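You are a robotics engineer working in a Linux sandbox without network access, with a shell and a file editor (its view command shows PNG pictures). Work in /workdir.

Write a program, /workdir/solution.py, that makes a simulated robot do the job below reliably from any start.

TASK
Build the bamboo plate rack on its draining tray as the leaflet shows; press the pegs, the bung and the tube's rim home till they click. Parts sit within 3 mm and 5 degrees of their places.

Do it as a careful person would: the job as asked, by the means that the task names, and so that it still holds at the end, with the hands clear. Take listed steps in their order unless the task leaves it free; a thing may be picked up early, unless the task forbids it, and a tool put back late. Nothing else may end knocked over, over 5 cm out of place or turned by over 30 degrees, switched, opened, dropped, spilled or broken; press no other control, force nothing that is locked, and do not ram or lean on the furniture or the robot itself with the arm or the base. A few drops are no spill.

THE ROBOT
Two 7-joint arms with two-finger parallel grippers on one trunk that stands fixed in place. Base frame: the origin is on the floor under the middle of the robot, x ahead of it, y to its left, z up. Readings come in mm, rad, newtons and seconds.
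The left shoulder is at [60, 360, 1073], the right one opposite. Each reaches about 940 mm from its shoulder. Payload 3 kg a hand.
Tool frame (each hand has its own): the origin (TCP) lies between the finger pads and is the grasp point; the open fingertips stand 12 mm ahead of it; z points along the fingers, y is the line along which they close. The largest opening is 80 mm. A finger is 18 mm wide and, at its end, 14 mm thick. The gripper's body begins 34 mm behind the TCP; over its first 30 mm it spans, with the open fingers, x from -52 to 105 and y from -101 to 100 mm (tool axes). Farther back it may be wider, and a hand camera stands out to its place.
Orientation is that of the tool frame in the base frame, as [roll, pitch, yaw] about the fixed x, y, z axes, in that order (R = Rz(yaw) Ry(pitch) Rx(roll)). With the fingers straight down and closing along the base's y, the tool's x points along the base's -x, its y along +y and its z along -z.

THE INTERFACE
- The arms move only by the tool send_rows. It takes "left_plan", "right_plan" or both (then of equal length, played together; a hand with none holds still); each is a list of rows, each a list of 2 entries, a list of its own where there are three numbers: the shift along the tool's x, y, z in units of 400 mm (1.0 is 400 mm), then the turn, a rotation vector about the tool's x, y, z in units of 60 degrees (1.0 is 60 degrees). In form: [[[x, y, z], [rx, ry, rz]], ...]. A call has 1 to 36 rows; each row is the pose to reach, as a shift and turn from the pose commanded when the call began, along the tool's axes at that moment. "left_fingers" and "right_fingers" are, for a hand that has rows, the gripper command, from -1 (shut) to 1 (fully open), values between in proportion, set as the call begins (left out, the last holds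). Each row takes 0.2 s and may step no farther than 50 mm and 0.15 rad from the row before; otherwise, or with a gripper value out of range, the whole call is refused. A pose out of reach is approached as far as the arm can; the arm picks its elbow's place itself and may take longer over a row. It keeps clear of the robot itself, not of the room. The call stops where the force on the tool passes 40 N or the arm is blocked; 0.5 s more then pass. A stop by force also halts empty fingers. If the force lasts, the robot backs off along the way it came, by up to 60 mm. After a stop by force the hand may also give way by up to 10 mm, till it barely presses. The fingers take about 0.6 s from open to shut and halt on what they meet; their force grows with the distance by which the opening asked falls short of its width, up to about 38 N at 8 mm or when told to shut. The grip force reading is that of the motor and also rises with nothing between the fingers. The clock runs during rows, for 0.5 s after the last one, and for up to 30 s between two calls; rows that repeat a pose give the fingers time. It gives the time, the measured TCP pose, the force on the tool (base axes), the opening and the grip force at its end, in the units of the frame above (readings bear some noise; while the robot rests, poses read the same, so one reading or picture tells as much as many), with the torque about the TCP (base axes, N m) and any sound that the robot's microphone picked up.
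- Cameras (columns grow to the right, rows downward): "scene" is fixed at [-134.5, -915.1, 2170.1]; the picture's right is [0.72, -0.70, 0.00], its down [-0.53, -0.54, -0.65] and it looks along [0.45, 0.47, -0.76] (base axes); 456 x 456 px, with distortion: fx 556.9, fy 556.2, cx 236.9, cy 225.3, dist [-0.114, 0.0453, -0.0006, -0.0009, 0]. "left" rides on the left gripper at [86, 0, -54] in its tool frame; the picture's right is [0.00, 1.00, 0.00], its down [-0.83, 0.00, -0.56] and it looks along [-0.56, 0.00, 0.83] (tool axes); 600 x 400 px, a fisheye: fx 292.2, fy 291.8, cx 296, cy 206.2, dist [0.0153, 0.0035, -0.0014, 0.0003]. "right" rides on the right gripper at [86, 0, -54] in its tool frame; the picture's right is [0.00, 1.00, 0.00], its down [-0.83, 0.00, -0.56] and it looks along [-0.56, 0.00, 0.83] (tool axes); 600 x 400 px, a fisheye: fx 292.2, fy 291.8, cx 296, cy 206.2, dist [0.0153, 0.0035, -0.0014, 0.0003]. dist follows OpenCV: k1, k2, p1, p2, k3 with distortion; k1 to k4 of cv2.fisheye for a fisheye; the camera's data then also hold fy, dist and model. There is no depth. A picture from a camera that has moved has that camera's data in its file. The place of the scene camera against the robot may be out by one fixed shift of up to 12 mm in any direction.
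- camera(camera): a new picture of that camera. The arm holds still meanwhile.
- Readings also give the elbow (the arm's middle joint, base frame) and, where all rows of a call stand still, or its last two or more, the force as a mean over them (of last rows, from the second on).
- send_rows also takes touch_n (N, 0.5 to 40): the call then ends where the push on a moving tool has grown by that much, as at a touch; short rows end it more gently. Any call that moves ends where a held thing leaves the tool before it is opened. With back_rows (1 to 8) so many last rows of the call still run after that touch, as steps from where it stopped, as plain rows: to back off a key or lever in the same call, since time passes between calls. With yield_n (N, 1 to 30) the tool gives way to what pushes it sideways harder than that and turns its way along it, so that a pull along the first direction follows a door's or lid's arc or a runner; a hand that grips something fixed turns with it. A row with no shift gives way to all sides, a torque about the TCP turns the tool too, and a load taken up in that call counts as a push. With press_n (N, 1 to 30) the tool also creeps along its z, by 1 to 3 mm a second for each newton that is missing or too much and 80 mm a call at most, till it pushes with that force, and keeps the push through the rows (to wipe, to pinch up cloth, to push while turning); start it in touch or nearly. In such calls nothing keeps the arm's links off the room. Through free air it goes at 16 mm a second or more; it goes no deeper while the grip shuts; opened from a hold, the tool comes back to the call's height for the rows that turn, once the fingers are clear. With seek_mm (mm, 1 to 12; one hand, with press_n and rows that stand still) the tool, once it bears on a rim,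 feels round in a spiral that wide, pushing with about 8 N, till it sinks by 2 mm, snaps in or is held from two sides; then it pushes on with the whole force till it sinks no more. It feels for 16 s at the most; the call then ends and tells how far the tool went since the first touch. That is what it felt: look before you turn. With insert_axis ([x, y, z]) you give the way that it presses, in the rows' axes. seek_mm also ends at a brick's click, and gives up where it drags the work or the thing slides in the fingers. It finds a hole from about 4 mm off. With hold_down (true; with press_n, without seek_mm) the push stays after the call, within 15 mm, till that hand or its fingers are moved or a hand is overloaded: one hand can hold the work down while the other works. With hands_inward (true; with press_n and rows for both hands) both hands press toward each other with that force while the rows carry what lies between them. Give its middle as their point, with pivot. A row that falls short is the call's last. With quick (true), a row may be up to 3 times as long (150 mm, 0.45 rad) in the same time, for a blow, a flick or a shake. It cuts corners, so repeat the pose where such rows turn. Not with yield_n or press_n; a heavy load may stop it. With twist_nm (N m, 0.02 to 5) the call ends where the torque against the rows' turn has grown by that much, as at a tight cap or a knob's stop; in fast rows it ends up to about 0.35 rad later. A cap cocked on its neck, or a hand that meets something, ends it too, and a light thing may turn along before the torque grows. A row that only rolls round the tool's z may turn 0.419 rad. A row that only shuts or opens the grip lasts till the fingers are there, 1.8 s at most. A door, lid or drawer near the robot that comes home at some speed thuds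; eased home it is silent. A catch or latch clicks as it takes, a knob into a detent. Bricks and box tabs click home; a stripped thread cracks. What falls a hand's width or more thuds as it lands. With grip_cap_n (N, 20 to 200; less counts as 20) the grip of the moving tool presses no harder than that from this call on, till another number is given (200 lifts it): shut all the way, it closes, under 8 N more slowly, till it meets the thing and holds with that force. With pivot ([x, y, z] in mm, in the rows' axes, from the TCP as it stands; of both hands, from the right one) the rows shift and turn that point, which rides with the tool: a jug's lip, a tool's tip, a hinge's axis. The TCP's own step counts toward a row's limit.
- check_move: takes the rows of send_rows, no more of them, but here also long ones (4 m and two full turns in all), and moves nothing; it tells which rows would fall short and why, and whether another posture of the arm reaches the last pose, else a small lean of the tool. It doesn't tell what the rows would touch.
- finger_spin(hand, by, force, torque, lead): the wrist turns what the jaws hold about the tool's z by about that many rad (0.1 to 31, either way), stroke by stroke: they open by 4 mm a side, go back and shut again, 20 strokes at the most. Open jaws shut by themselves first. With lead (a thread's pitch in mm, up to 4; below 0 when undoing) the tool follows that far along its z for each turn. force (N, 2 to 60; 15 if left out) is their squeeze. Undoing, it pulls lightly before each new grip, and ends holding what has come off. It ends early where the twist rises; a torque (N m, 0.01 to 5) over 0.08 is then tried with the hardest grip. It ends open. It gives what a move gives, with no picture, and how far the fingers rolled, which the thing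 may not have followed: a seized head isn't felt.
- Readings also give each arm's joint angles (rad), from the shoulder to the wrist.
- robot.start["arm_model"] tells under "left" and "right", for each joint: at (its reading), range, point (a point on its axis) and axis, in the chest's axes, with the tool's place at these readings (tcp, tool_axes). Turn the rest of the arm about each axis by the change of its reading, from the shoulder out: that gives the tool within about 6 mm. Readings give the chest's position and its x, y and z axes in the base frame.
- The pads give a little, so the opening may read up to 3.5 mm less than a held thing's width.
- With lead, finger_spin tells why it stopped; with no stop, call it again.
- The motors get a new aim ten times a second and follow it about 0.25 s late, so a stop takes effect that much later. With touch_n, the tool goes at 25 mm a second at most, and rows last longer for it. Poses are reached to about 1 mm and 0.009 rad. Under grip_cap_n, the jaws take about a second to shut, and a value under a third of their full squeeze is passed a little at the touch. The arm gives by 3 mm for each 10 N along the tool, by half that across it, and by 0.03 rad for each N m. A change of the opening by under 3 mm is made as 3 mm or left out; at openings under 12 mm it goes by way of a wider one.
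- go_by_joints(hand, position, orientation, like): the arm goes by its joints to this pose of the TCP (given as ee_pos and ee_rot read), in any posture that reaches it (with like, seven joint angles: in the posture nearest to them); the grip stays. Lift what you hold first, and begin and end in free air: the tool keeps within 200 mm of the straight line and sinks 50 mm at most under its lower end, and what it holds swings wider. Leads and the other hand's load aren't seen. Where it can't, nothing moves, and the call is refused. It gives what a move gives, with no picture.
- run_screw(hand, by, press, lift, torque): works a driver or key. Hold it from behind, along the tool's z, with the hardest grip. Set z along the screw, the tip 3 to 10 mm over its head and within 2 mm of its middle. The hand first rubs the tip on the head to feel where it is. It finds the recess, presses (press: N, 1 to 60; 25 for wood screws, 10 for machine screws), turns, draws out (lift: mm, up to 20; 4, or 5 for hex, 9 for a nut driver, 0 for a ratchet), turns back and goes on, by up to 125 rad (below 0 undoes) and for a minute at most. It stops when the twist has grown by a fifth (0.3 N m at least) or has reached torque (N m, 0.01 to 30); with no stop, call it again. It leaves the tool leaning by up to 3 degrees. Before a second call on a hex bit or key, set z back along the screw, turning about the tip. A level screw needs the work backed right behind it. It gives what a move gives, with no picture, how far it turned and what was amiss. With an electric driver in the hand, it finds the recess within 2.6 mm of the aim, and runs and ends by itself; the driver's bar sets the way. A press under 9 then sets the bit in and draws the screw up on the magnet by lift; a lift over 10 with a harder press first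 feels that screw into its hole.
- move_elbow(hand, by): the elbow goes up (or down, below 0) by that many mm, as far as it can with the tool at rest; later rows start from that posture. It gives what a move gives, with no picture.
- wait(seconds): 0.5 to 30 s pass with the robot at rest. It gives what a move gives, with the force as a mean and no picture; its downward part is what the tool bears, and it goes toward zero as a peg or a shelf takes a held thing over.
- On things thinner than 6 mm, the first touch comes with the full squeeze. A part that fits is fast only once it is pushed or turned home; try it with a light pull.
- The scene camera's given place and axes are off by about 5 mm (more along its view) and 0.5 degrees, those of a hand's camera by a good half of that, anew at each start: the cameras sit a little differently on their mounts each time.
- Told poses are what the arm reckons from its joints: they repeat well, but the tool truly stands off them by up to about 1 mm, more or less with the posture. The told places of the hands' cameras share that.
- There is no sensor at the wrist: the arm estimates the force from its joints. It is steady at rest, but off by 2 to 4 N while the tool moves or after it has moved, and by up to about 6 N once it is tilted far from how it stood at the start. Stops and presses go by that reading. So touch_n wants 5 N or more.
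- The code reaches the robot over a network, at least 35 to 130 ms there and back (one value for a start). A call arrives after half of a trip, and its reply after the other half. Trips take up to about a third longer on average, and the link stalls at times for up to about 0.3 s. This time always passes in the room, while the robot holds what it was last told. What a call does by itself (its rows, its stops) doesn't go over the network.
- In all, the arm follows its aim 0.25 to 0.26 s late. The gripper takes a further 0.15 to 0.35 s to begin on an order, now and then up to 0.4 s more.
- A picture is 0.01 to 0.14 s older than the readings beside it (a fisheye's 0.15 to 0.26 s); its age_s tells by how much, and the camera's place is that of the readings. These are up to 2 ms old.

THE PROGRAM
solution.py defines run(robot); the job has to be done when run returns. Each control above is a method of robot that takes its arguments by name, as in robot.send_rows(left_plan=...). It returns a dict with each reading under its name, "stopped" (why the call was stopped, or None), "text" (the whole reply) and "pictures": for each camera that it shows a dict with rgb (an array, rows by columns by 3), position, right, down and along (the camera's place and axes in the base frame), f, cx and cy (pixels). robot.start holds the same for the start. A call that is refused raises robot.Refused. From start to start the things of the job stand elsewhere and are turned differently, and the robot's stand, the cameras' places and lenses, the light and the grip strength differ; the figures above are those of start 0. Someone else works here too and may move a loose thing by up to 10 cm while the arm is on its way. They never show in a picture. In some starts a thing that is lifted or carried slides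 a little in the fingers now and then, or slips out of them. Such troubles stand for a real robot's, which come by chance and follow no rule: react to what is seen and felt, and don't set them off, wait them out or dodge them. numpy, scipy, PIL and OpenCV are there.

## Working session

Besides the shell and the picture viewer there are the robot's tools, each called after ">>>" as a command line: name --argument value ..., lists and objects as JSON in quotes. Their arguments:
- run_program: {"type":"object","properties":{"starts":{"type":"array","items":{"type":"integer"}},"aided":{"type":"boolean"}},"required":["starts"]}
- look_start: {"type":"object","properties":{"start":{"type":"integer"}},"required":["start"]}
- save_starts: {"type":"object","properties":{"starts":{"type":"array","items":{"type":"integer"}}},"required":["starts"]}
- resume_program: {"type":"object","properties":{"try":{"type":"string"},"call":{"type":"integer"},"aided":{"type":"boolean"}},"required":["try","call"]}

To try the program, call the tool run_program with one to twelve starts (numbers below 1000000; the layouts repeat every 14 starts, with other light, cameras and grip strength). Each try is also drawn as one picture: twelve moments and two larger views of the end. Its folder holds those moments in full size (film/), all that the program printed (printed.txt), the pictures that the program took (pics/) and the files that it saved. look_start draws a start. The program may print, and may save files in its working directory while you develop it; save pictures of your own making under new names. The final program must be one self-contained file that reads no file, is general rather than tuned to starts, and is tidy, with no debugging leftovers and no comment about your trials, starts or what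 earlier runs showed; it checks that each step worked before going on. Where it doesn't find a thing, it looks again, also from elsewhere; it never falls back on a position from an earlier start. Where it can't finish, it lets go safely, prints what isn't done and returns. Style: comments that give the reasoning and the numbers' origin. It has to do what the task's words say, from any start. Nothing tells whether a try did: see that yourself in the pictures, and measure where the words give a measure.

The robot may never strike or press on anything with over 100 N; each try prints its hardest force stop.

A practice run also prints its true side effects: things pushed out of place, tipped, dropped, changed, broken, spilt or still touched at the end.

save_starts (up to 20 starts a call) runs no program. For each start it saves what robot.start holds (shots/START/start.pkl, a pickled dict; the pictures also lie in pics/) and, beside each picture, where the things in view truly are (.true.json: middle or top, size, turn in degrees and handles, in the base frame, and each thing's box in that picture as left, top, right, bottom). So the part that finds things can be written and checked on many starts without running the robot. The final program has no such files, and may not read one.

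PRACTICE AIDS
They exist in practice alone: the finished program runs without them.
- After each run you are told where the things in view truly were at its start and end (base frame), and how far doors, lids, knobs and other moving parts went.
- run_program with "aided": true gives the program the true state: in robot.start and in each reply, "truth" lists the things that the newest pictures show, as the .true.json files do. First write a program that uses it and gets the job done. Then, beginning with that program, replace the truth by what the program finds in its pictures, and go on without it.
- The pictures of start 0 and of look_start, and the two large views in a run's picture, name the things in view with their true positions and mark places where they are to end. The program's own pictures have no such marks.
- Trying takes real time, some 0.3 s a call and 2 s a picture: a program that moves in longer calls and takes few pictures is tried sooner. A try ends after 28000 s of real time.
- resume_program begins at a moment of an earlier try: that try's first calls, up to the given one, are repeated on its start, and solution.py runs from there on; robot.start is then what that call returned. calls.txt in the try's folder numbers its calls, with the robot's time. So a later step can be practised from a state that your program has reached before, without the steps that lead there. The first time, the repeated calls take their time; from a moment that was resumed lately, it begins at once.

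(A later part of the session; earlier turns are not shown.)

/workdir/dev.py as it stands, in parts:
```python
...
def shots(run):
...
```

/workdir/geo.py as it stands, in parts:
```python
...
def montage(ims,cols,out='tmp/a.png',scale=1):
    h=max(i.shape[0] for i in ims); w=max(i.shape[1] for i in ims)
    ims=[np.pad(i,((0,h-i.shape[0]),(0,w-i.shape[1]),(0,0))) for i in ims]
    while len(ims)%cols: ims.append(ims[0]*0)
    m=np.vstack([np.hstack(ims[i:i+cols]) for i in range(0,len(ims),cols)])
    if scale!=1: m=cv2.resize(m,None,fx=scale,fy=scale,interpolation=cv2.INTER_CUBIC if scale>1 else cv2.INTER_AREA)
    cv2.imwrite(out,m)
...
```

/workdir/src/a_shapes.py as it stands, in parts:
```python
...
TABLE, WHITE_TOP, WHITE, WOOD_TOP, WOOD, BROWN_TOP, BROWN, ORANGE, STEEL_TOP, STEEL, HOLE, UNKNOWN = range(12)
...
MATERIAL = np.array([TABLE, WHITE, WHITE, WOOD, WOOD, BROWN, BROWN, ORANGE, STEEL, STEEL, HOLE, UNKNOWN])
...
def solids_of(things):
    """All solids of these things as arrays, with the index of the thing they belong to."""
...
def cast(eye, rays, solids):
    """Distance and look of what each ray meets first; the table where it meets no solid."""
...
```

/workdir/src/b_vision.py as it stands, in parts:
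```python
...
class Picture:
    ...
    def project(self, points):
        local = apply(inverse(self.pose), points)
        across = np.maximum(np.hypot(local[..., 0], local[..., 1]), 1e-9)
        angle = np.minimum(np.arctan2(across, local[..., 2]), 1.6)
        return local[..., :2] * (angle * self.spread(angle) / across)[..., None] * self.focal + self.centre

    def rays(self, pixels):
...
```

View /workdir/tmp/a.png

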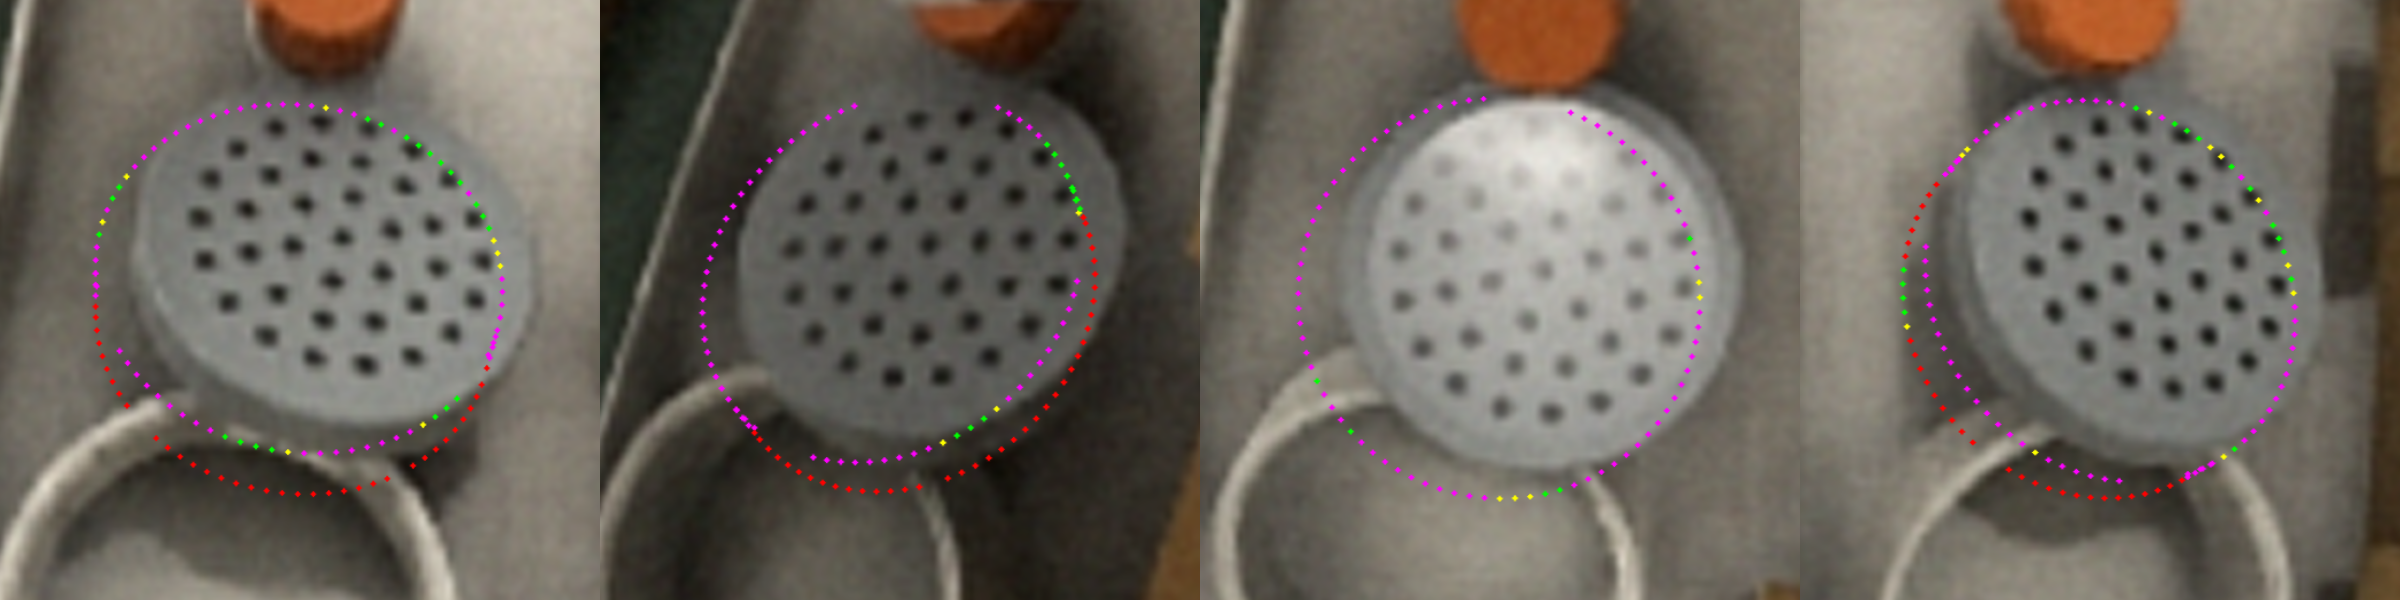

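```bash
cd /workdir && grep -n "LOOKS\|LOOK_WEIGHTS\|MATERIAL" src/a_shapes.py | head; sed -n '/^(TABLE\|^TABLE,\|^# What/,/^LOOK_WEIGHTS/p' src/a_shapes.py | head -40; sed -n 1,60p src/b_vision.py; cat > tmp/t_g.py <<'E'
from dev import *
ims=[]
for run,ns in (('049_start99',(390,392,394,396)),('048_start83',(373,376)),('047_start76',(399,))):
  for p in shots(run):
    if p.number in ns and p.what in('round','held','sight') and not any(getattr(i,'n',0)==p.number for i in []):
        if p.what=='held' and run!='047_start76': continue
        c=p.project(np.array([741,-214,759.])) if run[-2:]=='99' else p.project([t for t in p.scene if t.held][0].middle)
        r=60 if run[-2:]=='99' else 110
        x,y=int(c[0]),int(c[1]); L=p.looks[max(y-r,0):y+r,max(x-r,0):x+r]
        row=[np.clip(128+400*(L[...,k]-np.median(L[...,k])),0,255).astype(np.uint8) for k in (1,2)]
        ims.append(cv2.cvtColor(cv2.resize(np.vstack(row),(260,520)),cv2.COLOR_GRAY2BGR))
montage(ims,7)
E
./py tmp/t_g.py
```

```text
97:LOOKS = np.array([
101:MATERIAL = np.array([TABLE, WHITE, WHITE, WOOD, WOOD, BROWN, BROWN, ORANGE, STEEL, STEEL, HOLE, UNKNOWN])
TABLE, WHITE_TOP, WHITE, WOOD_TOP, WOOD, BROWN_TOP, BROWN, ORANGE, STEEL_TOP, STEEL, HOLE, UNKNOWN = range(12)
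LOOKS = np.array([
    [0.0, 0.0, 0.0], [1.15, 0.19, -0.19], [0.8, 0.19, -0.19], [0.35, 0.45, 0.32], [-0.1, 0.47, 0.40],
    [0.15, 0.50, 0.15], [-0.35, 0.50, 0.20], [0.25, 0.85, 0.60], [0.6, 0.15, -0.22], [-0.4, 0.08, -0.1],
    [-1.0, 0.35, 0.10], [0.0, 0.0, 0.0]])
MATERIAL = np.array([TABLE, WHITE, WHITE, WOOD, WOOD, BROWN, BROWN, ORANGE, STEEL, STEEL, HOLE, UNKNOWN])

# half holds a box's half sizes, or a cylinder's radius, bore radius and half height.
Solid = namedtuple("Solid", "is_round centre half top side")


def box(xs, ys, zs, top=UNKNOWN, side=UNKNOWN):
    low, high = np.sort(np.array([xs, ys, zs], float), axis=1).T
    return Solid(False, (low + high) / 2, (high - low) / 2, top, side)


def cylinder(radius, zs, top, side, at=(0, 0), bore=0.0):
    centre = np.array([at[0], at[1], (zs[0] + zs[1]) / 2])
    return Solid(True, centre, np.array([radius, bore, (zs[1] - zs[0]) / 2]), top, side)


def both(half):
    return -half, half


def spaced(length, step):
    """Evenly spaced offsets from the middle of a length, clear of its ends."""
    count = max(1, int(length / step))
    return (np.arange(count) + 0.5) * length / count - length / 2


class Shape:
    """Solids, with points along their edges to look for in pictures."""

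    def __init__(self, solids, step=3.0):
        self.solids, self.step = solids, step
        points, tangents = [], []
        for solid in solids:
            if solid.is_round:
                radius, bore, height = solid.half


# ----------------------------------------------------------------------------
# Pictures, and fitting shapes to the edges in them.
# ----------------------------------------------------------------------------


def finger_shape(gap):
    """What the hand hides from its own camera, in the tool frame, a little oversize."""
    solids = [box(both(24), both(104), (-120, -32))]
    for sign in (-1, 1):
        inner = gap / 2
        solids.append(box(both(10.5), (sign * (inner - 0.5), sign * (inner + 15.5)), (-12, 13)))
        solids.append(box(both(11), (sign * (inner + 5), sign * (inner + 22)), (-22, -4)))
        solids.append(box(both(12), (sign * (inner + 3), sign * (inner + 29)), (-36, -16)))
    return Shape(solids, step=50.0)


class Mount:
    """A small error in where a hand camera is said to sit, in the camera's axes."""

    def __init__(self):
        self.base, self.local = np.eye(4), np.eye(4)


class Picture:
    """A hand-camera picture, with the tool pose and finger gap it was taken at."""

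    def __init__(self, data, tool, gap, mount):
        self.rgb = np.asarray(data["rgb"], np.float32)
        self.focal = np.array([data["f"], data["fy"]])
        self.centre = np.array([data["cx"], data["cy"]])
        self.lens = np.asarray(data["dist"], float)
        self.told = np.eye(4)
        self.told[:3, :3] = Rotation.from_matrix(np.array([data["right"], data["down"], data["along"]]).T).as_matrix()
        self.told[:3, 3] = data["position"]
        self.tool, self.mount = tool, mount
        self.sway = Mount()  # the arm's own error in this posture
        self.hand = Thing("hand", tool, finger_shape(gap))
        self.masks = None
        # The 4 keeps the logarithm quiet in the darkest pixels.
        red, green, blue = np.log(cv2.GaussianBlur(self.rgb, (0, 0), 0.7) + 4).transpose(2, 0, 1)
        self.looks = np.dstack([(red + green + blue) / 3, red - green, green - blue])

    @property
    def pose(self):
        return self.told @ self.mount.local @ self.sway.local

    @property
    def eye(self):
        return self.pose[:3, 3]

    def foreseen(self, tool):
        """The same camera with the tool at another pose, for working out what it would show."""
        other = copy.copy(self)
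        other.told, other.hand = tool @ inverse(self.tool) @ self.told, Thing("hand", tool, self.hand.shape)
        return other

    def spread(self, angle):
        k, square = self.lens, angle * angle
```

View /workdir/tmp/a.png

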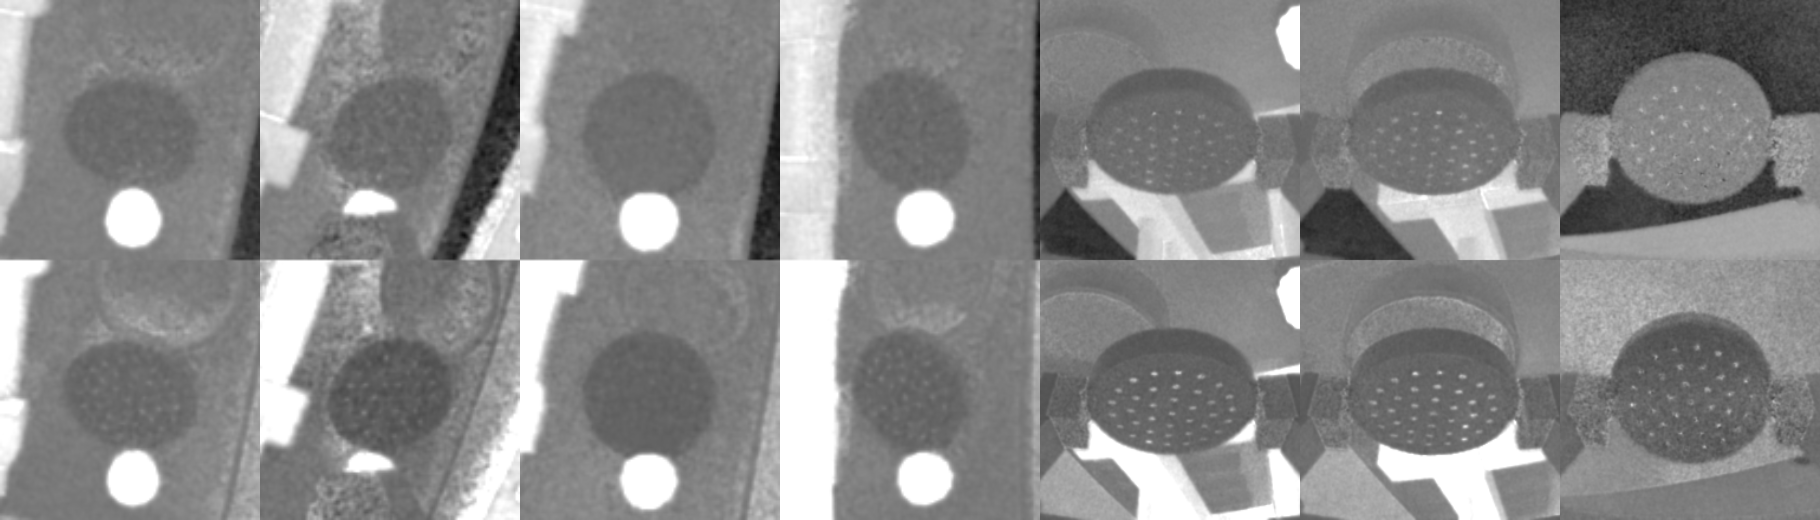

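```bash
cd /workdir && grep -n "LOOK_WEIGHTS =" -B3 src/*.py | cut -c1-170; sed -n 93,97p src/a_shapes.py; cat > tmp/t_g.py <<'E'
from dev import *
rows=[]
for f in sorted(glob.glob('runs/04[7-9]*/log.txt')):
    run=f.split('/')[1]
    ps=[p for p in shots(run) if p.what=='sight' and p.kind=='sieve'][:1]
    for p in ps:
        r,c=np.indices(p.rgb.shape[:2])[:,::2,::2]; rays=p.rays(np.stack([c,r],-1).astype(float))
        d,look=cast(p.eye,rays.reshape(-1,3),solids_of(p.scene+[p.hand])); look=look.reshape(r.shape); d=d.reshape(r.shape)
        L=p.looks[::2,::2]; near=ndimage.binary_dilation(MATERIAL[look]==STEEL,iterations=15)
        med=lambda m:np.median(L[ndimage.binary_erosion(m,iterations=2)],axis=0) if ndimage.binary_erosion(m,iterations=2).any() else np.full(3,np.nan)
        w=med((MATERIAL[look]==WHITE)&near); t=med((look==TABLE)&(d<250))
        rows.append(np.r_[med(look==STEEL_TOP)-w,med(look==STEEL)-w,w-t])
rows=np.array(rows); print(len(rows)); print(np.nanpercentile(rows,[0,10,50,90,100],axis=0))
E
./py tmp/t_g.py
```

```text
src/b_vision.py-90-
src/b_vision.py-91-
src/b_vision.py-92-# Shading changes brightness much more than hue, so brightness counts least in telling surfaces apart.
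src/b_vision.py:93:LOOK_WEIGHTS = np.array([0.3, 1.0, 0.6])

# How surfaces look beside the table's green: log brightness, log R/G and log G/B.
# Taking them relative to the table removes exposure and colour cast.
TABLE, WHITE_TOP, WHITE, WOOD_TOP, WOOD, BROWN_TOP, BROWN, ORANGE, STEEL_TOP, STEEL, HOLE, UNKNOWN = range(12)
LOOKS = np.array([
31
[[-0.32 -0.1  -0.1  -0.39 -0.11 -0.12   nan   nan   nan]
 [-0.25 -0.07 -0.09 -0.13 -0.1  -0.1    nan   nan   nan]
 [-0.17 -0.06 -0.06  0.07 -0.06 -0.05   nan   nan   nan]
 [-0.01 -0.05 -0.05  0.27 -0.04 -0.02   nan   nan   nan]
 [ 0.07 -0.04 -0.03  0.47 -0.01 -0.     nan   nan   nan]]
numpy/lib/_nanfunctions_impl.py:1617: RuntimeWarning: All-NaN slice encountered
  return fnb._ureduce(a,
```

```bash
cd /workdir; wc -l src/*.py; cat src/a_shapes.py
```

```text
   375 src/a_shapes.py
   307 src/b_vision.py
   172 src/c_search.py
   173 src/c_trace.py
   198 src/d_arm.py
   426 src/e_plan.py
   722 src/f_job.py
  2373 total
"""Builds the bamboo plate rack on its draining tray, in the order of the leaflet.

Every part is a known shape, which is found in the hand cameras' pictures and fitted to the edges there. A planner
picks the hand and the hold with which a part can be both taken and put in. The part is then aimed by sight, let into
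its seat by touch, and checked by its click, its height or a picture. If a part has been moved, or slips out of the
fingers, it is looked for again, righted if need be, and taken anew.
"""

import contextlib
import copy
import functools
import itertools
from collections import Counter, namedtuple

import cv2
import numpy as np
from scipy import ndimage
from scipy.spatial.transform import Rotation

# ----------------------------------------------------------------------------
# Poses: 4 x 4 matrices, in mm; angles in degrees unless a name says otherwise.
# ----------------------------------------------------------------------------

UP = np.array([0.0, 0.0, 1.0])


def pose_of(position=(0, 0, 0), yaw=0.0, pitch=0.0, roll=0.0):
    pose = np.eye(4)
    pose[:3, :3] = Rotation.from_euler("ZYX", [yaw, pitch, roll], degrees=True).as_matrix()
    pose[:3, 3] = position
    return pose


def inverse(pose):
    result = np.eye(4)
    result[:3, :3] = pose[:3, :3].T
    result[:3, 3] = -pose[:3, :3].T @ pose[:3, 3]
    return result


def apply(pose, points):
    return np.asarray(points, float) @ pose[:3, :3].T + pose[:3, 3]


def shifted(pose, by):
    result = pose.copy()
    result[..., :3, 3] += by
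    return result


def raised(pose, by):
    return shifted(pose, by * UP)


def from_twist(twist):
    """Pose from a shift (mm) and a rotation vector (rad)."""
    pose = np.eye(4)
    pose[:3, :3] = Rotation.from_rotvec(twist[3:]).as_matrix()
    pose[:3, 3] = twist[:3]
    return pose


def to_twist(pose):
    return np.r_[pose[:3, 3], Rotation.from_matrix(pose[:3, :3]).as_rotvec()]


def turned(pose, turn, about):
    """The pose after a turn (a pose at the origin) about a point."""
    return pose_of(about) @ turn @ pose_of(-np.asarray(about)) @ pose


def yaw_of(pose):
    return np.degrees(np.arctan2(pose[1, 0], pose[0, 0]))


def apply_all(poses, points):
    """The points at each of many poses."""
    return points @ np.swapaxes(poses[..., :3, :3], -1, -2) + poses[..., None, :3, 3]


def wrapped(angle, period=360.0):
    return (angle + period / 2) % period - period / 2


def unit(vectors):
    return vectors / np.maximum(np.linalg.norm(vectors, axis=-1, keepdims=True), 1e-12)


# ----------------------------------------------------------------------------
# Shapes. Each is a few boxes and upright cylinders, with its origin in the middle
# of its underside. The sizes were measured in rectified hand-camera pictures.
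# ----------------------------------------------------------------------------

# How surfaces look beside the table's green: log brightness, log R/G and log G/B.
# Taking them relative to the table removes exposure and colour cast.
TABLE, WHITE_TOP, WHITE, WOOD_TOP, WOOD, BROWN_TOP, BROWN, ORANGE, STEEL_TOP, STEEL, HOLE, UNKNOWN = range(12)
LOOKS = np.array([
    [0.0, 0.0, 0.0], [1.15, 0.19, -0.19], [0.8, 0.19, -0.19], [0.35, 0.45, 0.32], [-0.1, 0.47, 0.40],
    [0.15, 0.50, 0.15], [-0.35, 0.50, 0.20], [0.25, 0.85, 0.60], [0.6, 0.15, -0.22], [-0.4, 0.08, -0.1],
    [-1.0, 0.35, 0.10], [0.0, 0.0, 0.0]])
MATERIAL = np.array([TABLE, WHITE, WHITE, WOOD, WOOD, BROWN, BROWN, ORANGE, STEEL, STEEL, HOLE, UNKNOWN])

# half holds a box's half sizes, or a cylinder's radius, bore radius and half height.
Solid = namedtuple("Solid", "is_round centre half top side")


def box(xs, ys, zs, top=UNKNOWN, side=UNKNOWN):
    low, high = np.sort(np.array([xs, ys, zs], float), axis=1).T
    return Solid(False, (low + high) / 2, (high - low) / 2, top, side)


def cylinder(radius, zs, top, side, at=(0, 0), bore=0.0):
    centre = np.array([at[0], at[1], (zs[0] + zs[1]) / 2])
    return Solid(True, centre, np.array([radius, bore, (zs[1] - zs[0]) / 2]), top, side)


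def both(half):
    return -half, half


def spaced(length, step):
    """Evenly spaced offsets from the middle of a length, clear of its ends."""
    count = max(1, int(length / step))
    return (np.arange(count) + 0.5) * length / count - length / 2


class Shape:
    """Solids, with points along their edges to look for in pictures."""

    def __init__(self, solids, step=3.0):
        self.solids, self.step = solids, step
        points, tangents = [], []
        for solid in solids:
            if solid.is_round:
                radius, bore, height = solid.half
                for r, z in itertools.product((radius, bore) if bore else (radius,), both(height)):
                    angles = spaced(2 * np.pi, min(step / r, 0.4))
                    ring = np.c_[np.cos(angles), np.sin(angles), 0 * angles]
                    points.append(solid.centre + r * ring + z * UP)
                    tangents.append(np.cross(UP, ring))
                continue
            for axis, a, b in itertools.product(range(3), (-1, 1), (-1, 1)):
                along = np.eye(3)[axis]
                corner = np.insert([a, b], axis, 0) * solid.half
                offsets = spaced(2 * solid.half[axis], step)
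                points.append(solid.centre + corner + offsets[:, None] * along)
                tangents.append(np.tile(along, (len(offsets), 1)))
        self.points, self.tangents = np.vstack(points), np.vstack(tangents)
        self.low, self.high = self.points.min(axis=0), self.points.max(axis=0)
        self.middle = (self.low + self.high) / 2
        self.radius = np.linalg.norm(self.points - self.middle, axis=1).max()

    def edges_from(self, eye):
        """The fixed edges plus the outlines of the cylinders as seen from eye."""
        points, tangents = [self.points], [self.tangents]
        for solid in self.solids:
            toward, radius = (eye - solid.centre)[:2], solid.half[0]
            distance = np.linalg.norm(toward)
            if solid.is_round and solid.half[2] > 2 and distance > 1.2 * radius:
                heights = spaced(2 * solid.half[2], self.step)
                for sign in (-1, 1):
                    angle = np.arctan2(toward[1], toward[0]) + sign * np.arccos(radius / distance)
                    foot = solid.centre + radius * np.array([np.cos(angle), np.sin(angle), 0])
                    points.append(foot + heights[:, None] * UP)
                    tangents.append(np.tile(UP, (len(heights), 1)))
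        return np.vstack(points), np.vstack(tangents)


TABLE_Z = 740.0

# The tray's x runs toward the end with the socket; the socket lies on its +y side.
TRAY_HALF = (165.0, 95.0)
TRAY_FLOOR, TRAY_WALL = 3.5, 12.0
FOOT_XS, BRACKET_TOP = (-134.0, 58.0), 9.0
RAIL_X, RAIL_YS = -38.0, (38.0, -38.0)
SOCKET_AT, SOCKET_TOP = (122.0, 34.0), 22.5
BOSS_AT, BOSS_TOP = (122.0, -52.0), 11.0
FOOT_NOTCH_FLOOR, FOOT_HEIGHT = 16.0, 24.0
RAIL_NOTCH, RAIL_HEIGHT = 6.0, 22.0
HOLE_XS = (-72.0, -36.0, 0.0, 36.0, 72.0)
TENON, PEG_HEIGHT = 11.5, 79.5
BUNG_STEM, BUNG_HEIGHT = 8.0, 20.0
SIEVE_HEIGHT, TUBE_HEIGHT = 9.0, 105.0
RIM_SKIRT, RIM_HEIGHT = 9.0, 12.0
HOLDER_HEIGHT, PEG_IN_HOLDER = 15.0, 4.0  # the second is the height of a peg's lower end
HOLDER_HOLES = [(x, y) for x in (-88.0, -44.0, 0.0, 44.0, 88.0) for y in (-22.0, 22.0)]

# Where the leaflet puts the parts: pegs on their rail, the rim on the tube, all others on the tray.
SEATS = {"bung": [pose_of((*BOSS_AT, BOSS_TOP - BUNG_STEM))],
         "foot": [pose_of((x, 0, TRAY_FLOOR), 90) for x in FOOT_XS],
         "rail": [pose_of((RAIL_X, y, TRAY_FLOOR + FOOT_NOTCH_FLOOR - RAIL_NOTCH)) for y in RAIL_YS],
         "peg": [pose_of((x, 0, RAIL_HEIGHT - TENON)) for x in HOLE_XS],
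         "sieve": [pose_of((*SOCKET_AT, TRAY_FLOOR))],
         "tube": [pose_of((*SOCKET_AT, TRAY_FLOOR + SIEVE_HEIGHT))],
         "rim": [pose_of((0, 0, TUBE_HEIGHT - RIM_SKIRT))]}


def hole_at(at, radius, z):
    return cylinder(radius, (z, z + 0.02), HOLE, HOLE, at)


def tray_shape():
    (x, y), corner, wall = TRAY_HALF, 12.0, 3.0
    high = (0, TRAY_WALL)
    solids = [box(both(x - wall), both(y - wall), (0, TRAY_FLOOR), WHITE, WHITE),
              cylinder(31, (0, SOCKET_TOP), WHITE_TOP, WHITE, SOCKET_AT, bore=27.6),
              cylinder(10.7, (0, BOSS_TOP), WHITE_TOP, WHITE, BOSS_AT), hole_at(BOSS_AT, 6.15, BOSS_TOP)]
    for sign in (-1, 1):
        solids.append(box(both(x - corner), (sign * y, sign * (y - wall)), high, WHITE_TOP, WHITE))
        solids.append(box((sign * x, sign * (x - wall)), both(y - corner), high, WHITE_TOP, WHITE))
        for other in (-1, 1):
            solids.append(cylinder(corner, high, UNKNOWN, UNKNOWN, (sign * (x - corner), other * (y - corner))))
        for at in FOOT_XS:
            for xs, ys in (((-13.6, -10.8), (55, 78)), ((10.8, 13.6), (55, 78)), (both(13.6), (75.7, 78.7))):
                solids.append(box(at + np.array(xs), sign * np.array(ys), (0, BRACKET_TOP), WHITE_TOP, WHITE))
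    return Shape(solids, step=4.0)


def leaflet_shape():
    """A 450 mm wide card that leans back by 42 degrees, as steps that enclose it; its x points back."""
    return Shape([box((0.9 * z - 3, 200), both(228), (z, z + 20)) for z in range(0, 220, 20)], step=20.0)


SHAPES = {
    "tray": tray_shape(),
    "leaflet": leaflet_shape(),
    "foot": Shape([box(both(75), both(10), (0, FOOT_NOTCH_FLOOR), WOOD_TOP, WOOD)]
                  + [box(xs, both(10), (FOOT_NOTCH_FLOOR, FOOT_HEIGHT), WOOD_TOP, WOOD)
                     for xs in ((-75, -49.8), both(26.2), (49.8, 75))], step=2.5),
    "rail": Shape([box(both(113), both(11), (RAIL_NOTCH, RAIL_HEIGHT), WOOD_TOP, WOOD)]
                  + [box(xs, both(11), (0, RAIL_NOTCH), WOOD_TOP, WOOD)
                     for xs in ((-113, -107), both(85), (107, 113))]
                  + [hole_at((x, 0), 4.86, RAIL_HEIGHT) for x in HOLE_XS]),
    "peg": Shape([cylinder(4.5, (0, TENON), WOOD, WOOD), cylinder(6.5, (TENON, PEG_HEIGHT - 3), WOOD, WOOD),
                  cylinder(5.0, (PEG_HEIGHT - 3, PEG_HEIGHT - 1), WOOD_TOP, WOOD_TOP)], step=2.0),
    "bung": Shape([cylinder(5.6, (0, BUNG_STEM), ORANGE, ORANGE),
                   cylinder(10.5, (BUNG_STEM, BUNG_HEIGHT), ORANGE, ORANGE)], step=1.5),
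    "sieve": Shape([cylinder(27, (0, SIEVE_HEIGHT), STEEL_TOP, STEEL)], step=2.0),
    "tube": Shape([cylinder(27, (0, TUBE_HEIGHT), WOOD_TOP, WOOD, bore=23.5)], step=2.5),
    "rim": Shape([cylinder(29.8, (RIM_SKIRT, RIM_HEIGHT), WHITE_TOP, WHITE, bore=23),
                  cylinder(29.8, (0, RIM_SKIRT), WHITE, WHITE, bore=27.4),
                  box(both(23), both(1.6), (RIM_SKIRT, RIM_HEIGHT), WHITE_TOP, WHITE)], step=2.0),
    "holder": Shape([box(both(106), both(38), (0, HOLDER_HEIGHT), BROWN_TOP, BROWN)]
                    + [hole_at(at, 5.0, HOLDER_HEIGHT) for at in HOLDER_HOLES]),
}


BARS = ("foot", "rail")
# The parts look the same from both ends, or from all sides, so it is only this axis and its roll that matter.
AXES = {kind: np.eye(3)[0 if kind in BARS else 2] for kind in SHAPES}


class Thing:
    """A shape at a pose. One that is held, or sits in another thing, rides along with that parent."""

    def __init__(self, kind, pose, shape=None, parent=None):
        self.kind, self.shape, self.parent = kind, shape or SHAPES[kind], parent
        self.pose = pose

    @property
    def base(self):
        return np.eye(4) if self.parent is None else self.parent.pose

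    @property
    def pose(self):
        return self.base @ self.local

    @pose.setter
    def pose(self, pose):
        self.local = inverse(self.base) @ pose

    @property
    def middle(self):
        return apply(self.pose, self.shape.middle)

    @property
    def points(self):
        return apply(self.pose, self.shape.points)

    def attach(self, parent):
        pose, self.parent = self.pose, parent
        self.pose = pose

    def lineage(self):
        """The thing and the things that it rides on."""
        return [self] + (self.parent.lineage() if isinstance(self.parent, Thing) else [])


def rested(kind, pose, on=TABLE_Z):
    """The pose, raised or lowered till the part's lowest point is at this height."""
    return raised(pose, on - apply(pose, SHAPES[kind].points)[:, 2].min())


def solids_of(things):
    """All solids of these things as arrays, with the index of the thing they belong to."""
    rows = [(index, thing.pose, solid) for index, thing in enumerate(things) for solid in thing.shape.solids]
    return dict(owner=np.array([index for index, _, _ in rows]),
                axes=np.array([pose[:3, :3] for _, pose, _ in rows]),
                centre=np.array([apply(pose, solid.centre) for _, pose, solid in rows]),
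                **{name: np.array([getattr(solid, name) for _, _, solid in rows])
                   for name in ("is_round", "half", "top", "side")})


def slab(start, step, half):
    """Where rays enter and leave the space between -half and half."""
    step = np.where(np.abs(step) < 1e-9, 1e-9, step)
    first, second = (-half - start) / step, (half - start) / step
    return np.minimum(first, second), np.maximum(first, second)


def pipe(start, step, radius):
    """Where rays enter and leave an endless upright cylinder."""
    a = step[..., 0] ** 2 + step[..., 1] ** 2 + 1e-12
    b = (start[..., 0] * step[..., 0] + start[..., 1] * step[..., 1]) / a
    square = b * b - (start[..., 0] ** 2 + start[..., 1] ** 2 - radius ** 2) / a
    root = np.sqrt(np.maximum(square, 0))
    return np.where(square > 0, -b - root, np.inf), np.where(square > 0, root - b, -np.inf)


def cast(eye, rays, solids):
    """Distance and look of what each ray meets first; the table where it meets no solid."""
    distance, look = np.full(len(rays), np.inf), np.full(len(rays), TABLE)
    for index, (axes, centre, half) in enumerate(zip(solids["axes"], solids["centre"], solids["half"])):
        offset, size = centre - eye, np.linalg.norm(half)
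        near = np.flatnonzero(rays @ offset > np.sqrt(max(offset @ offset - size * size, 0)) - 1e-6
                              if offset @ offset > size * size else np.ones(len(rays), bool))
        if not len(near):
            continue
        start, step = -offset @ axes, rays[near] @ axes
        faces, leave = slab(start, step, half)
        if solids["is_round"][index]:
            wall, out = pipe(start, step, half[0])
            enter, leave = np.maximum(faces[:, 2], wall), np.minimum(leave[:, 2], out)
            if half[1] > 0:
                bore_in, bore_out = pipe(start, step, half[1])
                enter = np.where((bore_in < enter) & (enter < bore_out), bore_out, enter)
        else:
            enter, leave = faces.max(axis=1), leave.min(axis=1)
        hit = (enter < leave) & (enter > 0) & (enter < distance[near])
        on_top = enter == faces[:, np.abs(axes[2]).argmax()]
        distance[near[hit]] = enter[hit]
        look[near[hit]] = np.where(on_top[hit], solids["top"][index], solids["side"][index])
    return distance, look


def distance_to(thing, points):
    """Signed distance of points from a thing's surface."""
    local = apply(inverse(thing.pose), points)
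    nearest = np.full(local.shape[:-1], np.inf)
    for solid in thing.shape.solids:
        offset = np.abs(local - solid.centre)
        if solid.is_round:
            radius = np.hypot(offset[..., 0], offset[..., 1])
            across = radius - solid.half[0]
            if solid.half[1] > 0:
                across = np.maximum(across, solid.half[1] - radius)
            beyond = np.stack([across, offset[..., 2] - solid.half[2]], axis=-1)
        else:
            beyond = offset - solid.half
        distance = np.linalg.norm(np.maximum(beyond, 0), axis=-1) + np.minimum(beyond.max(axis=-1), 0)
        nearest = np.minimum(nearest, distance)
    return nearest


def clearance(points, radii, things, enough=30.0):
    """The least room between balls (..., n, 3) and things, counted up to enough."""
    room = np.full(points.shape[:-1], enough)
    radii = np.broadcast_to(radii, room.shape)
    for thing in things:
        local = apply(inverse(thing.pose), points)
        beyond = np.maximum(thing.shape.low - local, local - thing.shape.high).max(axis=-1)
        near = beyond - radii < room.min(axis=-1, keepdims=True)
        if near.any():
            room[near] = np.minimum(room[near], distance_to(thing, points[near]) - radii[near])
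    return room.min(axis=-1)
```

```bash
cd /workdir; cat src/b_vision.py
```

```text
# ----------------------------------------------------------------------------
# Pictures, and fitting shapes to the edges in them.
# ----------------------------------------------------------------------------


def finger_shape(gap):
    """What the hand hides from its own camera, in the tool frame, a little oversize."""
    solids = [box(both(24), both(104), (-120, -32))]
    for sign in (-1, 1):
        inner = gap / 2
        solids.append(box(both(10.5), (sign * (inner - 0.5), sign * (inner + 15.5)), (-12, 13)))
        solids.append(box(both(11), (sign * (inner + 5), sign * (inner + 22)), (-22, -4)))
        solids.append(box(both(12), (sign * (inner + 3), sign * (inner + 29)), (-36, -16)))
    return Shape(solids, step=50.0)


class Mount:
    """A small error in where a hand camera is said to sit, in the camera's axes."""

    def __init__(self):
        self.base, self.local = np.eye(4), np.eye(4)


class Picture:
    """A hand-camera picture, with the tool pose and finger gap it was taken at."""

    def __init__(self, data, tool, gap, mount):
        self.rgb = np.asarray(data["rgb"], np.float32)
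        self.focal = np.array([data["f"], data["fy"]])
        self.centre = np.array([data["cx"], data["cy"]])
        self.lens = np.asarray(data["dist"], float)
        self.told = np.eye(4)
        self.told[:3, :3] = Rotation.from_matrix(np.array([data["right"], data["down"], data["along"]]).T).as_matrix()
        self.told[:3, 3] = data["position"]
        self.tool, self.mount = tool, mount
        self.sway = Mount()  # the arm's own error in this posture
        self.hand = Thing("hand", tool, finger_shape(gap))
        self.masks = None
        # The 4 keeps the logarithm quiet in the darkest pixels.
        red, green, blue = np.log(cv2.GaussianBlur(self.rgb, (0, 0), 0.7) + 4).transpose(2, 0, 1)
        self.looks = np.dstack([(red + green + blue) / 3, red - green, green - blue])

    @property
    def pose(self):
        return self.told @ self.mount.local @ self.sway.local

    @property
    def eye(self):
        return self.pose[:3, 3]

    def foreseen(self, tool):
        """The same camera with the tool at another pose, for working out what it would show."""
        other = copy.copy(self)
        other.told, other.hand = tool @ inverse(self.tool) @ self.told, Thing("hand", tool, self.hand.shape)
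        return other

    def spread(self, angle):
        k, square = self.lens, angle * angle
        return 1 + square * (k[0] + square * (k[1] + square * (k[2] + square * k[3])))

    def project(self, points):
        local = apply(inverse(self.pose), points)
        across = np.maximum(np.hypot(local[..., 0], local[..., 1]), 1e-9)
        angle = np.minimum(np.arctan2(across, local[..., 2]), 1.6)
        return local[..., :2] * (angle * self.spread(angle) / across)[..., None] * self.focal + self.centre

    def rays(self, pixels):
        flat = (pixels - self.centre) / self.focal
        bent = np.maximum(np.linalg.norm(flat, axis=-1), 1e-9)
        angle = bent
        for _ in range(5):
            angle = bent / self.spread(angle)
        local = np.concatenate([flat * (np.sin(angle) / bent)[..., None], np.cos(angle)[..., None]], axis=-1)
        return local @ self.pose[:3, :3].T

    def shows(self, pixels, margin=3):
        """Inside the frame and the lens's image circle, which ends 1.05 rad off the axis."""
        height, width = self.rgb.shape[:2]
        return ((pixels[..., 0] > margin) & (pixels[..., 0] < width - 1 - margin)
                & (pixels[..., 1] > margin) & (pixels[..., 1] < height - 1 - margin)
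                & (np.linalg.norm((pixels - self.centre) / self.focal, axis=-1) < 1.03))


def sample(image, pixels):
    """Image values at an array of pixels (rows by columns by 2)."""
    pixels = np.asarray(pixels, np.float32)
    return cv2.remap(image, pixels[..., 0], pixels[..., 1], cv2.INTER_LINEAR, borderMode=cv2.BORDER_REPLICATE)


# Shading changes brightness much more than hue, so brightness counts least in telling surfaces apart.
LOOK_WEIGHTS = np.array([0.3, 1.0, 0.6])


def in_line(eye, first, second):
    """Whether the balls round two things overlap as seen from eye."""
    offsets = [thing.middle - eye for thing in (first, second)]
    sizes = [thing.shape.radius / np.linalg.norm(offset) for thing, offset in zip((first, second), offsets)]
    between = np.arccos(np.clip(unit(offsets[0]) @ unit(offsets[1]), -1, 1))
    return max(sizes) >= 1 or between < np.arcsin(sizes).sum() + 0.02


def expected_edges(picture, thing, scene):
    """The thing's edge points that the picture should show, and the change of look across each."""
    eye = picture.eye
    points, tangents = thing.shape.edges_from(apply(inverse(thing.pose), eye))
    world = apply(thing.pose, points)
    pixels = picture.project(world)
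    along = picture.project(world + 0.1 * tangents @ thing.pose[:3, :3].T) - pixels
    length = np.linalg.norm(along, axis=1) / 0.1 * thing.shape.step  # pixels that a point stands for
    keep = picture.shows(pixels) & (length > 0.4)
    points, tangents, world, pixels, length = (a[keep] for a in (points, tangents, world, pixels, length))
    normals = unit(along[keep])[:, ::-1] * [1, -1]
    # An edge is usable where the same two surfaces lie 0.5 and 2.5 px to either side of it.
    offsets = np.array([0, -2.5, -0.5, 0.5, 2.5])
    rays = picture.rays(pixels[:, None] + offsets[:, None] * normals[:, None])
    others = [other for other in scene if other is not thing and in_line(eye, thing, other)]
    distance, look = cast(eye, rays.reshape(-1, 3), solids_of([thing, picture.hand] + others))
    distance, look = distance.reshape(-1, 5), look.reshape(-1, 5)
    depth = np.linalg.norm(world - eye, axis=1)
    material = MATERIAL[look]
    crease = material[:, 2] == material[:, 3]
    same = np.where(crease[:, None], look, material)
    keep = ((distance[:, 0] > depth - 0.3) & (same[:, 1] == same[:, 2]) & (same[:, 3] == same[:, 4])
            & (same[:, 2] != same[:, 3]) & (look != UNKNOWN).all(axis=1))
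    edges = dict(points=points, tangents=tangents, pixels=pixels, normals=normals,
                 change=LOOKS[look[:, 3]] - LOOKS[look[:, 2]], weight=np.minimum(length, 4.0) / 4.0,
                 on_green=(look[:, 2:4] == TABLE).any(axis=1))
    # Edges between like colours may vanish in side light, so they count less.
    edges["plain"] = ~crease & (np.linalg.norm(edges["change"] * LOOK_WEIGHTS, axis=1) > 0.2)
    edges["weight"] *= np.where(edges["plain"], 1.0, 0.3)
    return {name: values[keep] for name, values in edges.items()}


def find_edges(picture, edges, reach):
    """Search up to reach pixels across each expected edge; adds its offset and whether it was found."""
    pixels, normals = edges["pixels"], edges["normals"]
    if not len(pixels):
        return dict(edges, offset=np.zeros(0), found=np.zeros(0, bool))
    along = normals[:, ::-1] * [1, -1]

    def profile(image, offsets):
        line = pixels[:, None] + offsets[..., None] * normals[:, None]
        return sum(sample(image, line + shift * along[:, None]) for shift in (-1.3, 0, 1.3)) / 3

    # The best match to the expected change, as a share of it, nearer places slightly preferred.
    offsets = np.arange(-reach - 2, reach + 2.01, 0.5)
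    looks = profile(picture.looks, offsets)
    steps = (looks[:, 8:] + looks[:, 7:-1] - looks[:, 1:-7] - looks[:, :-8]) / 2
    matched = steps * (edges["change"] * LOOK_WEIGHTS)[:, None]
    expected = (edges["change"] ** 2 * LOOK_WEIGHTS)[:, None]
    rise = matched.sum(axis=2) / expected.sum(axis=2)
    hue = matched[..., 1:].sum(axis=2) / (expected[..., 1:].sum(axis=2) + 1e-9)
    # Where hue alone tells, shadows don't count; and no shadow on white can pass for the table's green.
    rise = np.where(edges["on_green"][:, None], np.minimum(2 * hue, (hue + rise) / 2), rise)
    rise = np.where(np.linalg.norm(edges["change"][:, None, 1:], axis=2) > 0.35, hue, rise)
    offsets = offsets[4:-4]
    peak = np.zeros(rise.shape, bool)
    peak[:, 1:-1] = (rise[:, 1:-1] >= rise[:, 2:]) & (rise[:, 1:-1] > rise[:, :-2])
    merit = np.where(peak & (rise > 0.28), np.minimum(rise, 1.0) * (1 - 0.5 * (offsets / reach) ** 2), 0)
    offset, found = offsets[merit.argmax(axis=1)], merit.max(axis=1) > 0
    # The lens blurs plain RGB values, so the edge lies where they are half way between its two sides.
    window, rough = np.linspace(-2.2, 2.2, 9), offset
    for _ in range(3):
        colours = profile(picture.rgb, offset[:, None] + window)
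        step = colours[:, -1] - colours[:, 0]
        share = np.einsum("nsk,nk->ns", colours - colours[:, :1], step) / (np.sum(step * step, axis=1)[:, None] + 1e-6)
        share = np.clip(share, 0, 1)
        offset = offset + 4.4 * (0.5 - (share[:, 1:] + share[:, :-1]).mean(axis=1) / 2)
    found &= (np.abs(offset - rough) < 1.8) & picture.shows(pixels + offset[:, None] * normals)
    return dict(edges, offset=offset, found=found)


class Unknown:
    """A pose to be fitted: how far (mm, degrees) it may stray along and about the axes of frame."""

    def __init__(self, owner, shifts, turns, frame):
        self.owner, self.start = owner, owner.local.copy()
        self.frame = inverse(owner.base) @ frame
        self.sigma = np.r_[np.broadcast_to(shifts, 3), np.radians(np.broadcast_to(turns, 3))]
        self.twist = np.zeros(6)

    def move(self, step):
        self.twist += step
        self.owner.local = self.frame @ from_twist(self.twist) @ inverse(self.frame) @ self.start

    def undo(self):
        self.move(-self.twist)

    def slopes(self, points, normals, base):
        """How the points' heights along their normals change with each of the six motions."""
        frame = base @ self.frame
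        origin = apply(frame, self.twist[:3])
        return np.c_[normals @ frame[:3, :3], np.cross(points - origin, normals) @ frame[:3, :3]]


def lying_flat(thing, shift=20.0, turn=10.0, height=0.01, lean=0.01):
    """A thing that rests on something level: free to slide and to turn about the vertical."""
    return Unknown(thing, (shift, shift, height), (lean, lean, turn), pose_of(thing.middle))


def pinched(thing, tool, turns=(0.7, 1.0, 0.7)):
    """A held thing: the fingers close up to 3 mm off their middle, and it turns most easily about the pads."""
    return Unknown(thing, 2.0, turns, tool)


def swaying(picture):
    """The camera truly stands off its told place by up to about 1 mm, with the arm's posture."""
    return Unknown(picture.sway, 0.5, 0.15, np.eye(4))


SHARED = 0.25  # neighbouring edge points share their errors, so four count as one


def edge_planes(picture, points, rays, tangents):
    """Normals of the planes through the eye and each edge, scaled so that a height over one comes out in pixels."""
    distances = np.linalg.norm(points - picture.eye, axis=1, keepdims=True)
    return unit(np.cross(rays, tangents)) * picture.focal[0] / distances


def fit(pictures, unknowns, scene, reaches=(10, 5, 3, 2.5)):
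    """Move the unknown poses till the things' edges lie on those in the pictures (robust Gauss-Newton).

    The things of the scene that ride on an unknown are fitted with it; the others only hide or back them.
    """
    column = {unknown.owner: (slice(6 * i, 6 * i + 6), unknown) for i, unknown in enumerate(unknowns)}
    scene = list(scene) + [owner for owner in column if isinstance(owner, Thing) and owner not in scene]
    things = [thing for thing in scene if any(link in column for link in thing.lineage())]
    stiffness = np.concatenate([unknown.sigma ** -2.0 for unknown in unknowns])
    for reach in reaches:
        matches = []
        for picture, thing in itertools.product(pictures, things):
            edges = find_edges(picture, expected_edges(picture, thing, scene), reach)
            # In a wide search the faint edges would only find their neighbours.
            usable = edges["found"] & (edges["plain"] | (reach <= 4))
            edges = {name: values[usable] for name, values in edges.items()}
            seen = picture.rays(edges["pixels"] + edges["offset"][:, None] * edges["normals"])
            matches.append((picture, thing, edges, seen @ picture.pose[:3, :3]))
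        for scale in reach * np.array([0.6, 0.4, 0.3, 0.25]):
            matrix = np.diag(stiffness)
            vector = -stiffness * np.concatenate([unknown.twist for unknown in unknowns])
            for picture, thing, edges, seen in matches:
                # Each point has to lie in the plane through the eye and the edge that was seen.
                camera, pose = picture.pose, thing.pose
                points = apply(pose, edges["points"])
                normals = edge_planes(picture, points, seen @ camera[:3, :3].T, edges["tangents"] @ pose[:3, :3].T)
                misses = np.sum(normals * (points - camera[:3, 3]), axis=1)
                slopes = np.zeros((len(points), len(vector)))
                movers = [(link, 1, link.base) for link in thing.lineage()]
                movers += [(picture.mount, -1, picture.told), (picture.sway, -1, picture.told @ picture.mount.local)]
                for owner, sign, base in movers:
                    if owner in column:
                        columns, unknown = column[owner]
                        slopes[:, columns] = sign * unknown.slopes(points, normals, base)
                weights = SHARED * edges["weight"] / (1 + (misses / scale) ** 2) ** 2
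                matrix += slopes.T @ (slopes * weights[:, None])
                vector -= slopes.T @ (weights * misses)
            step = np.linalg.solve(matrix, vector)
            for columns, unknown in column.values():
                unknown.move(step[columns])


def agreement(pictures, thing, scene, within=1.3, plain_only=True):
    """The share of a thing's plain edges found where its pose puts them, and how many there should be."""
    hits = total = 0.0
    for picture in pictures:
        edges = find_edges(picture, expected_edges(picture, thing, scene), within + 1.5)
        weight = edges["weight"] * (edges["plain"] | (not plain_only))
        hits += np.sum(weight * (edges["found"] & (np.abs(edges["offset"]) < within)))
        total += np.sum(weight)
    return hits / max(total, 1e-6), total


def doubt(picture, unknown, scene, point):
    """How unsure (mm) a fit to this picture would leave the level place of a point that rides on an unknown."""
    owner, matrix = unknown.owner, np.diag(unknown.sigma ** -2.0)
    for thing in (thing for thing in scene if owner in thing.lineage()):
        edges = expected_edges(picture, thing, scene)
        points = apply(thing.pose, edges["points"])
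        normals = edge_planes(picture, points, points - picture.eye, edges["tangents"] @ thing.pose[:3, :3].T)
        slopes = unknown.slopes(points, normals, owner.base)
        matrix += slopes.T @ (slopes * (SHARED * edges["weight"] * edges["plain"])[:, None])
    level = unknown.slopes(np.array([point, point]), np.eye(3)[:2], owner.base)
    return np.sqrt(np.trace(level @ np.linalg.solve(matrix, level.T)))


# A start for a fit: the thing's pose, what makes its unknowns, the reaches, and how much better it must turn out.
Guess = namedtuple("Guess", "pose unknowns reaches handicap")


def best_fit(pictures, thing, scene, guesses, enough=np.inf, **judging):
    """Fit a thing from each guess and keep the pose with most edges found less missed; returns the share found."""
    fits = []
    for guess in guesses:
        thing.pose = guess.pose
        unknowns = guess.unknowns()
        fit(pictures, unknowns, scene, guess.reaches)
        fits.append((*agreement(pictures, thing, scene, **judging), guess.handicap, thing.pose))
        for unknown in unknowns:
            unknown.undo()
        if fits[-1][0] > enough:
            break
    most = max(total for _, total, _, _ in fits) + 1e-6
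    share, total, _, thing.pose = max(fits, key=lambda entry: (entry[0] - 0.4) * entry[1] / most - entry[2])
    note("   fits", thing.kind, [entry[:2] for entry in fits])
    return share if total > 4 else 0.0
```

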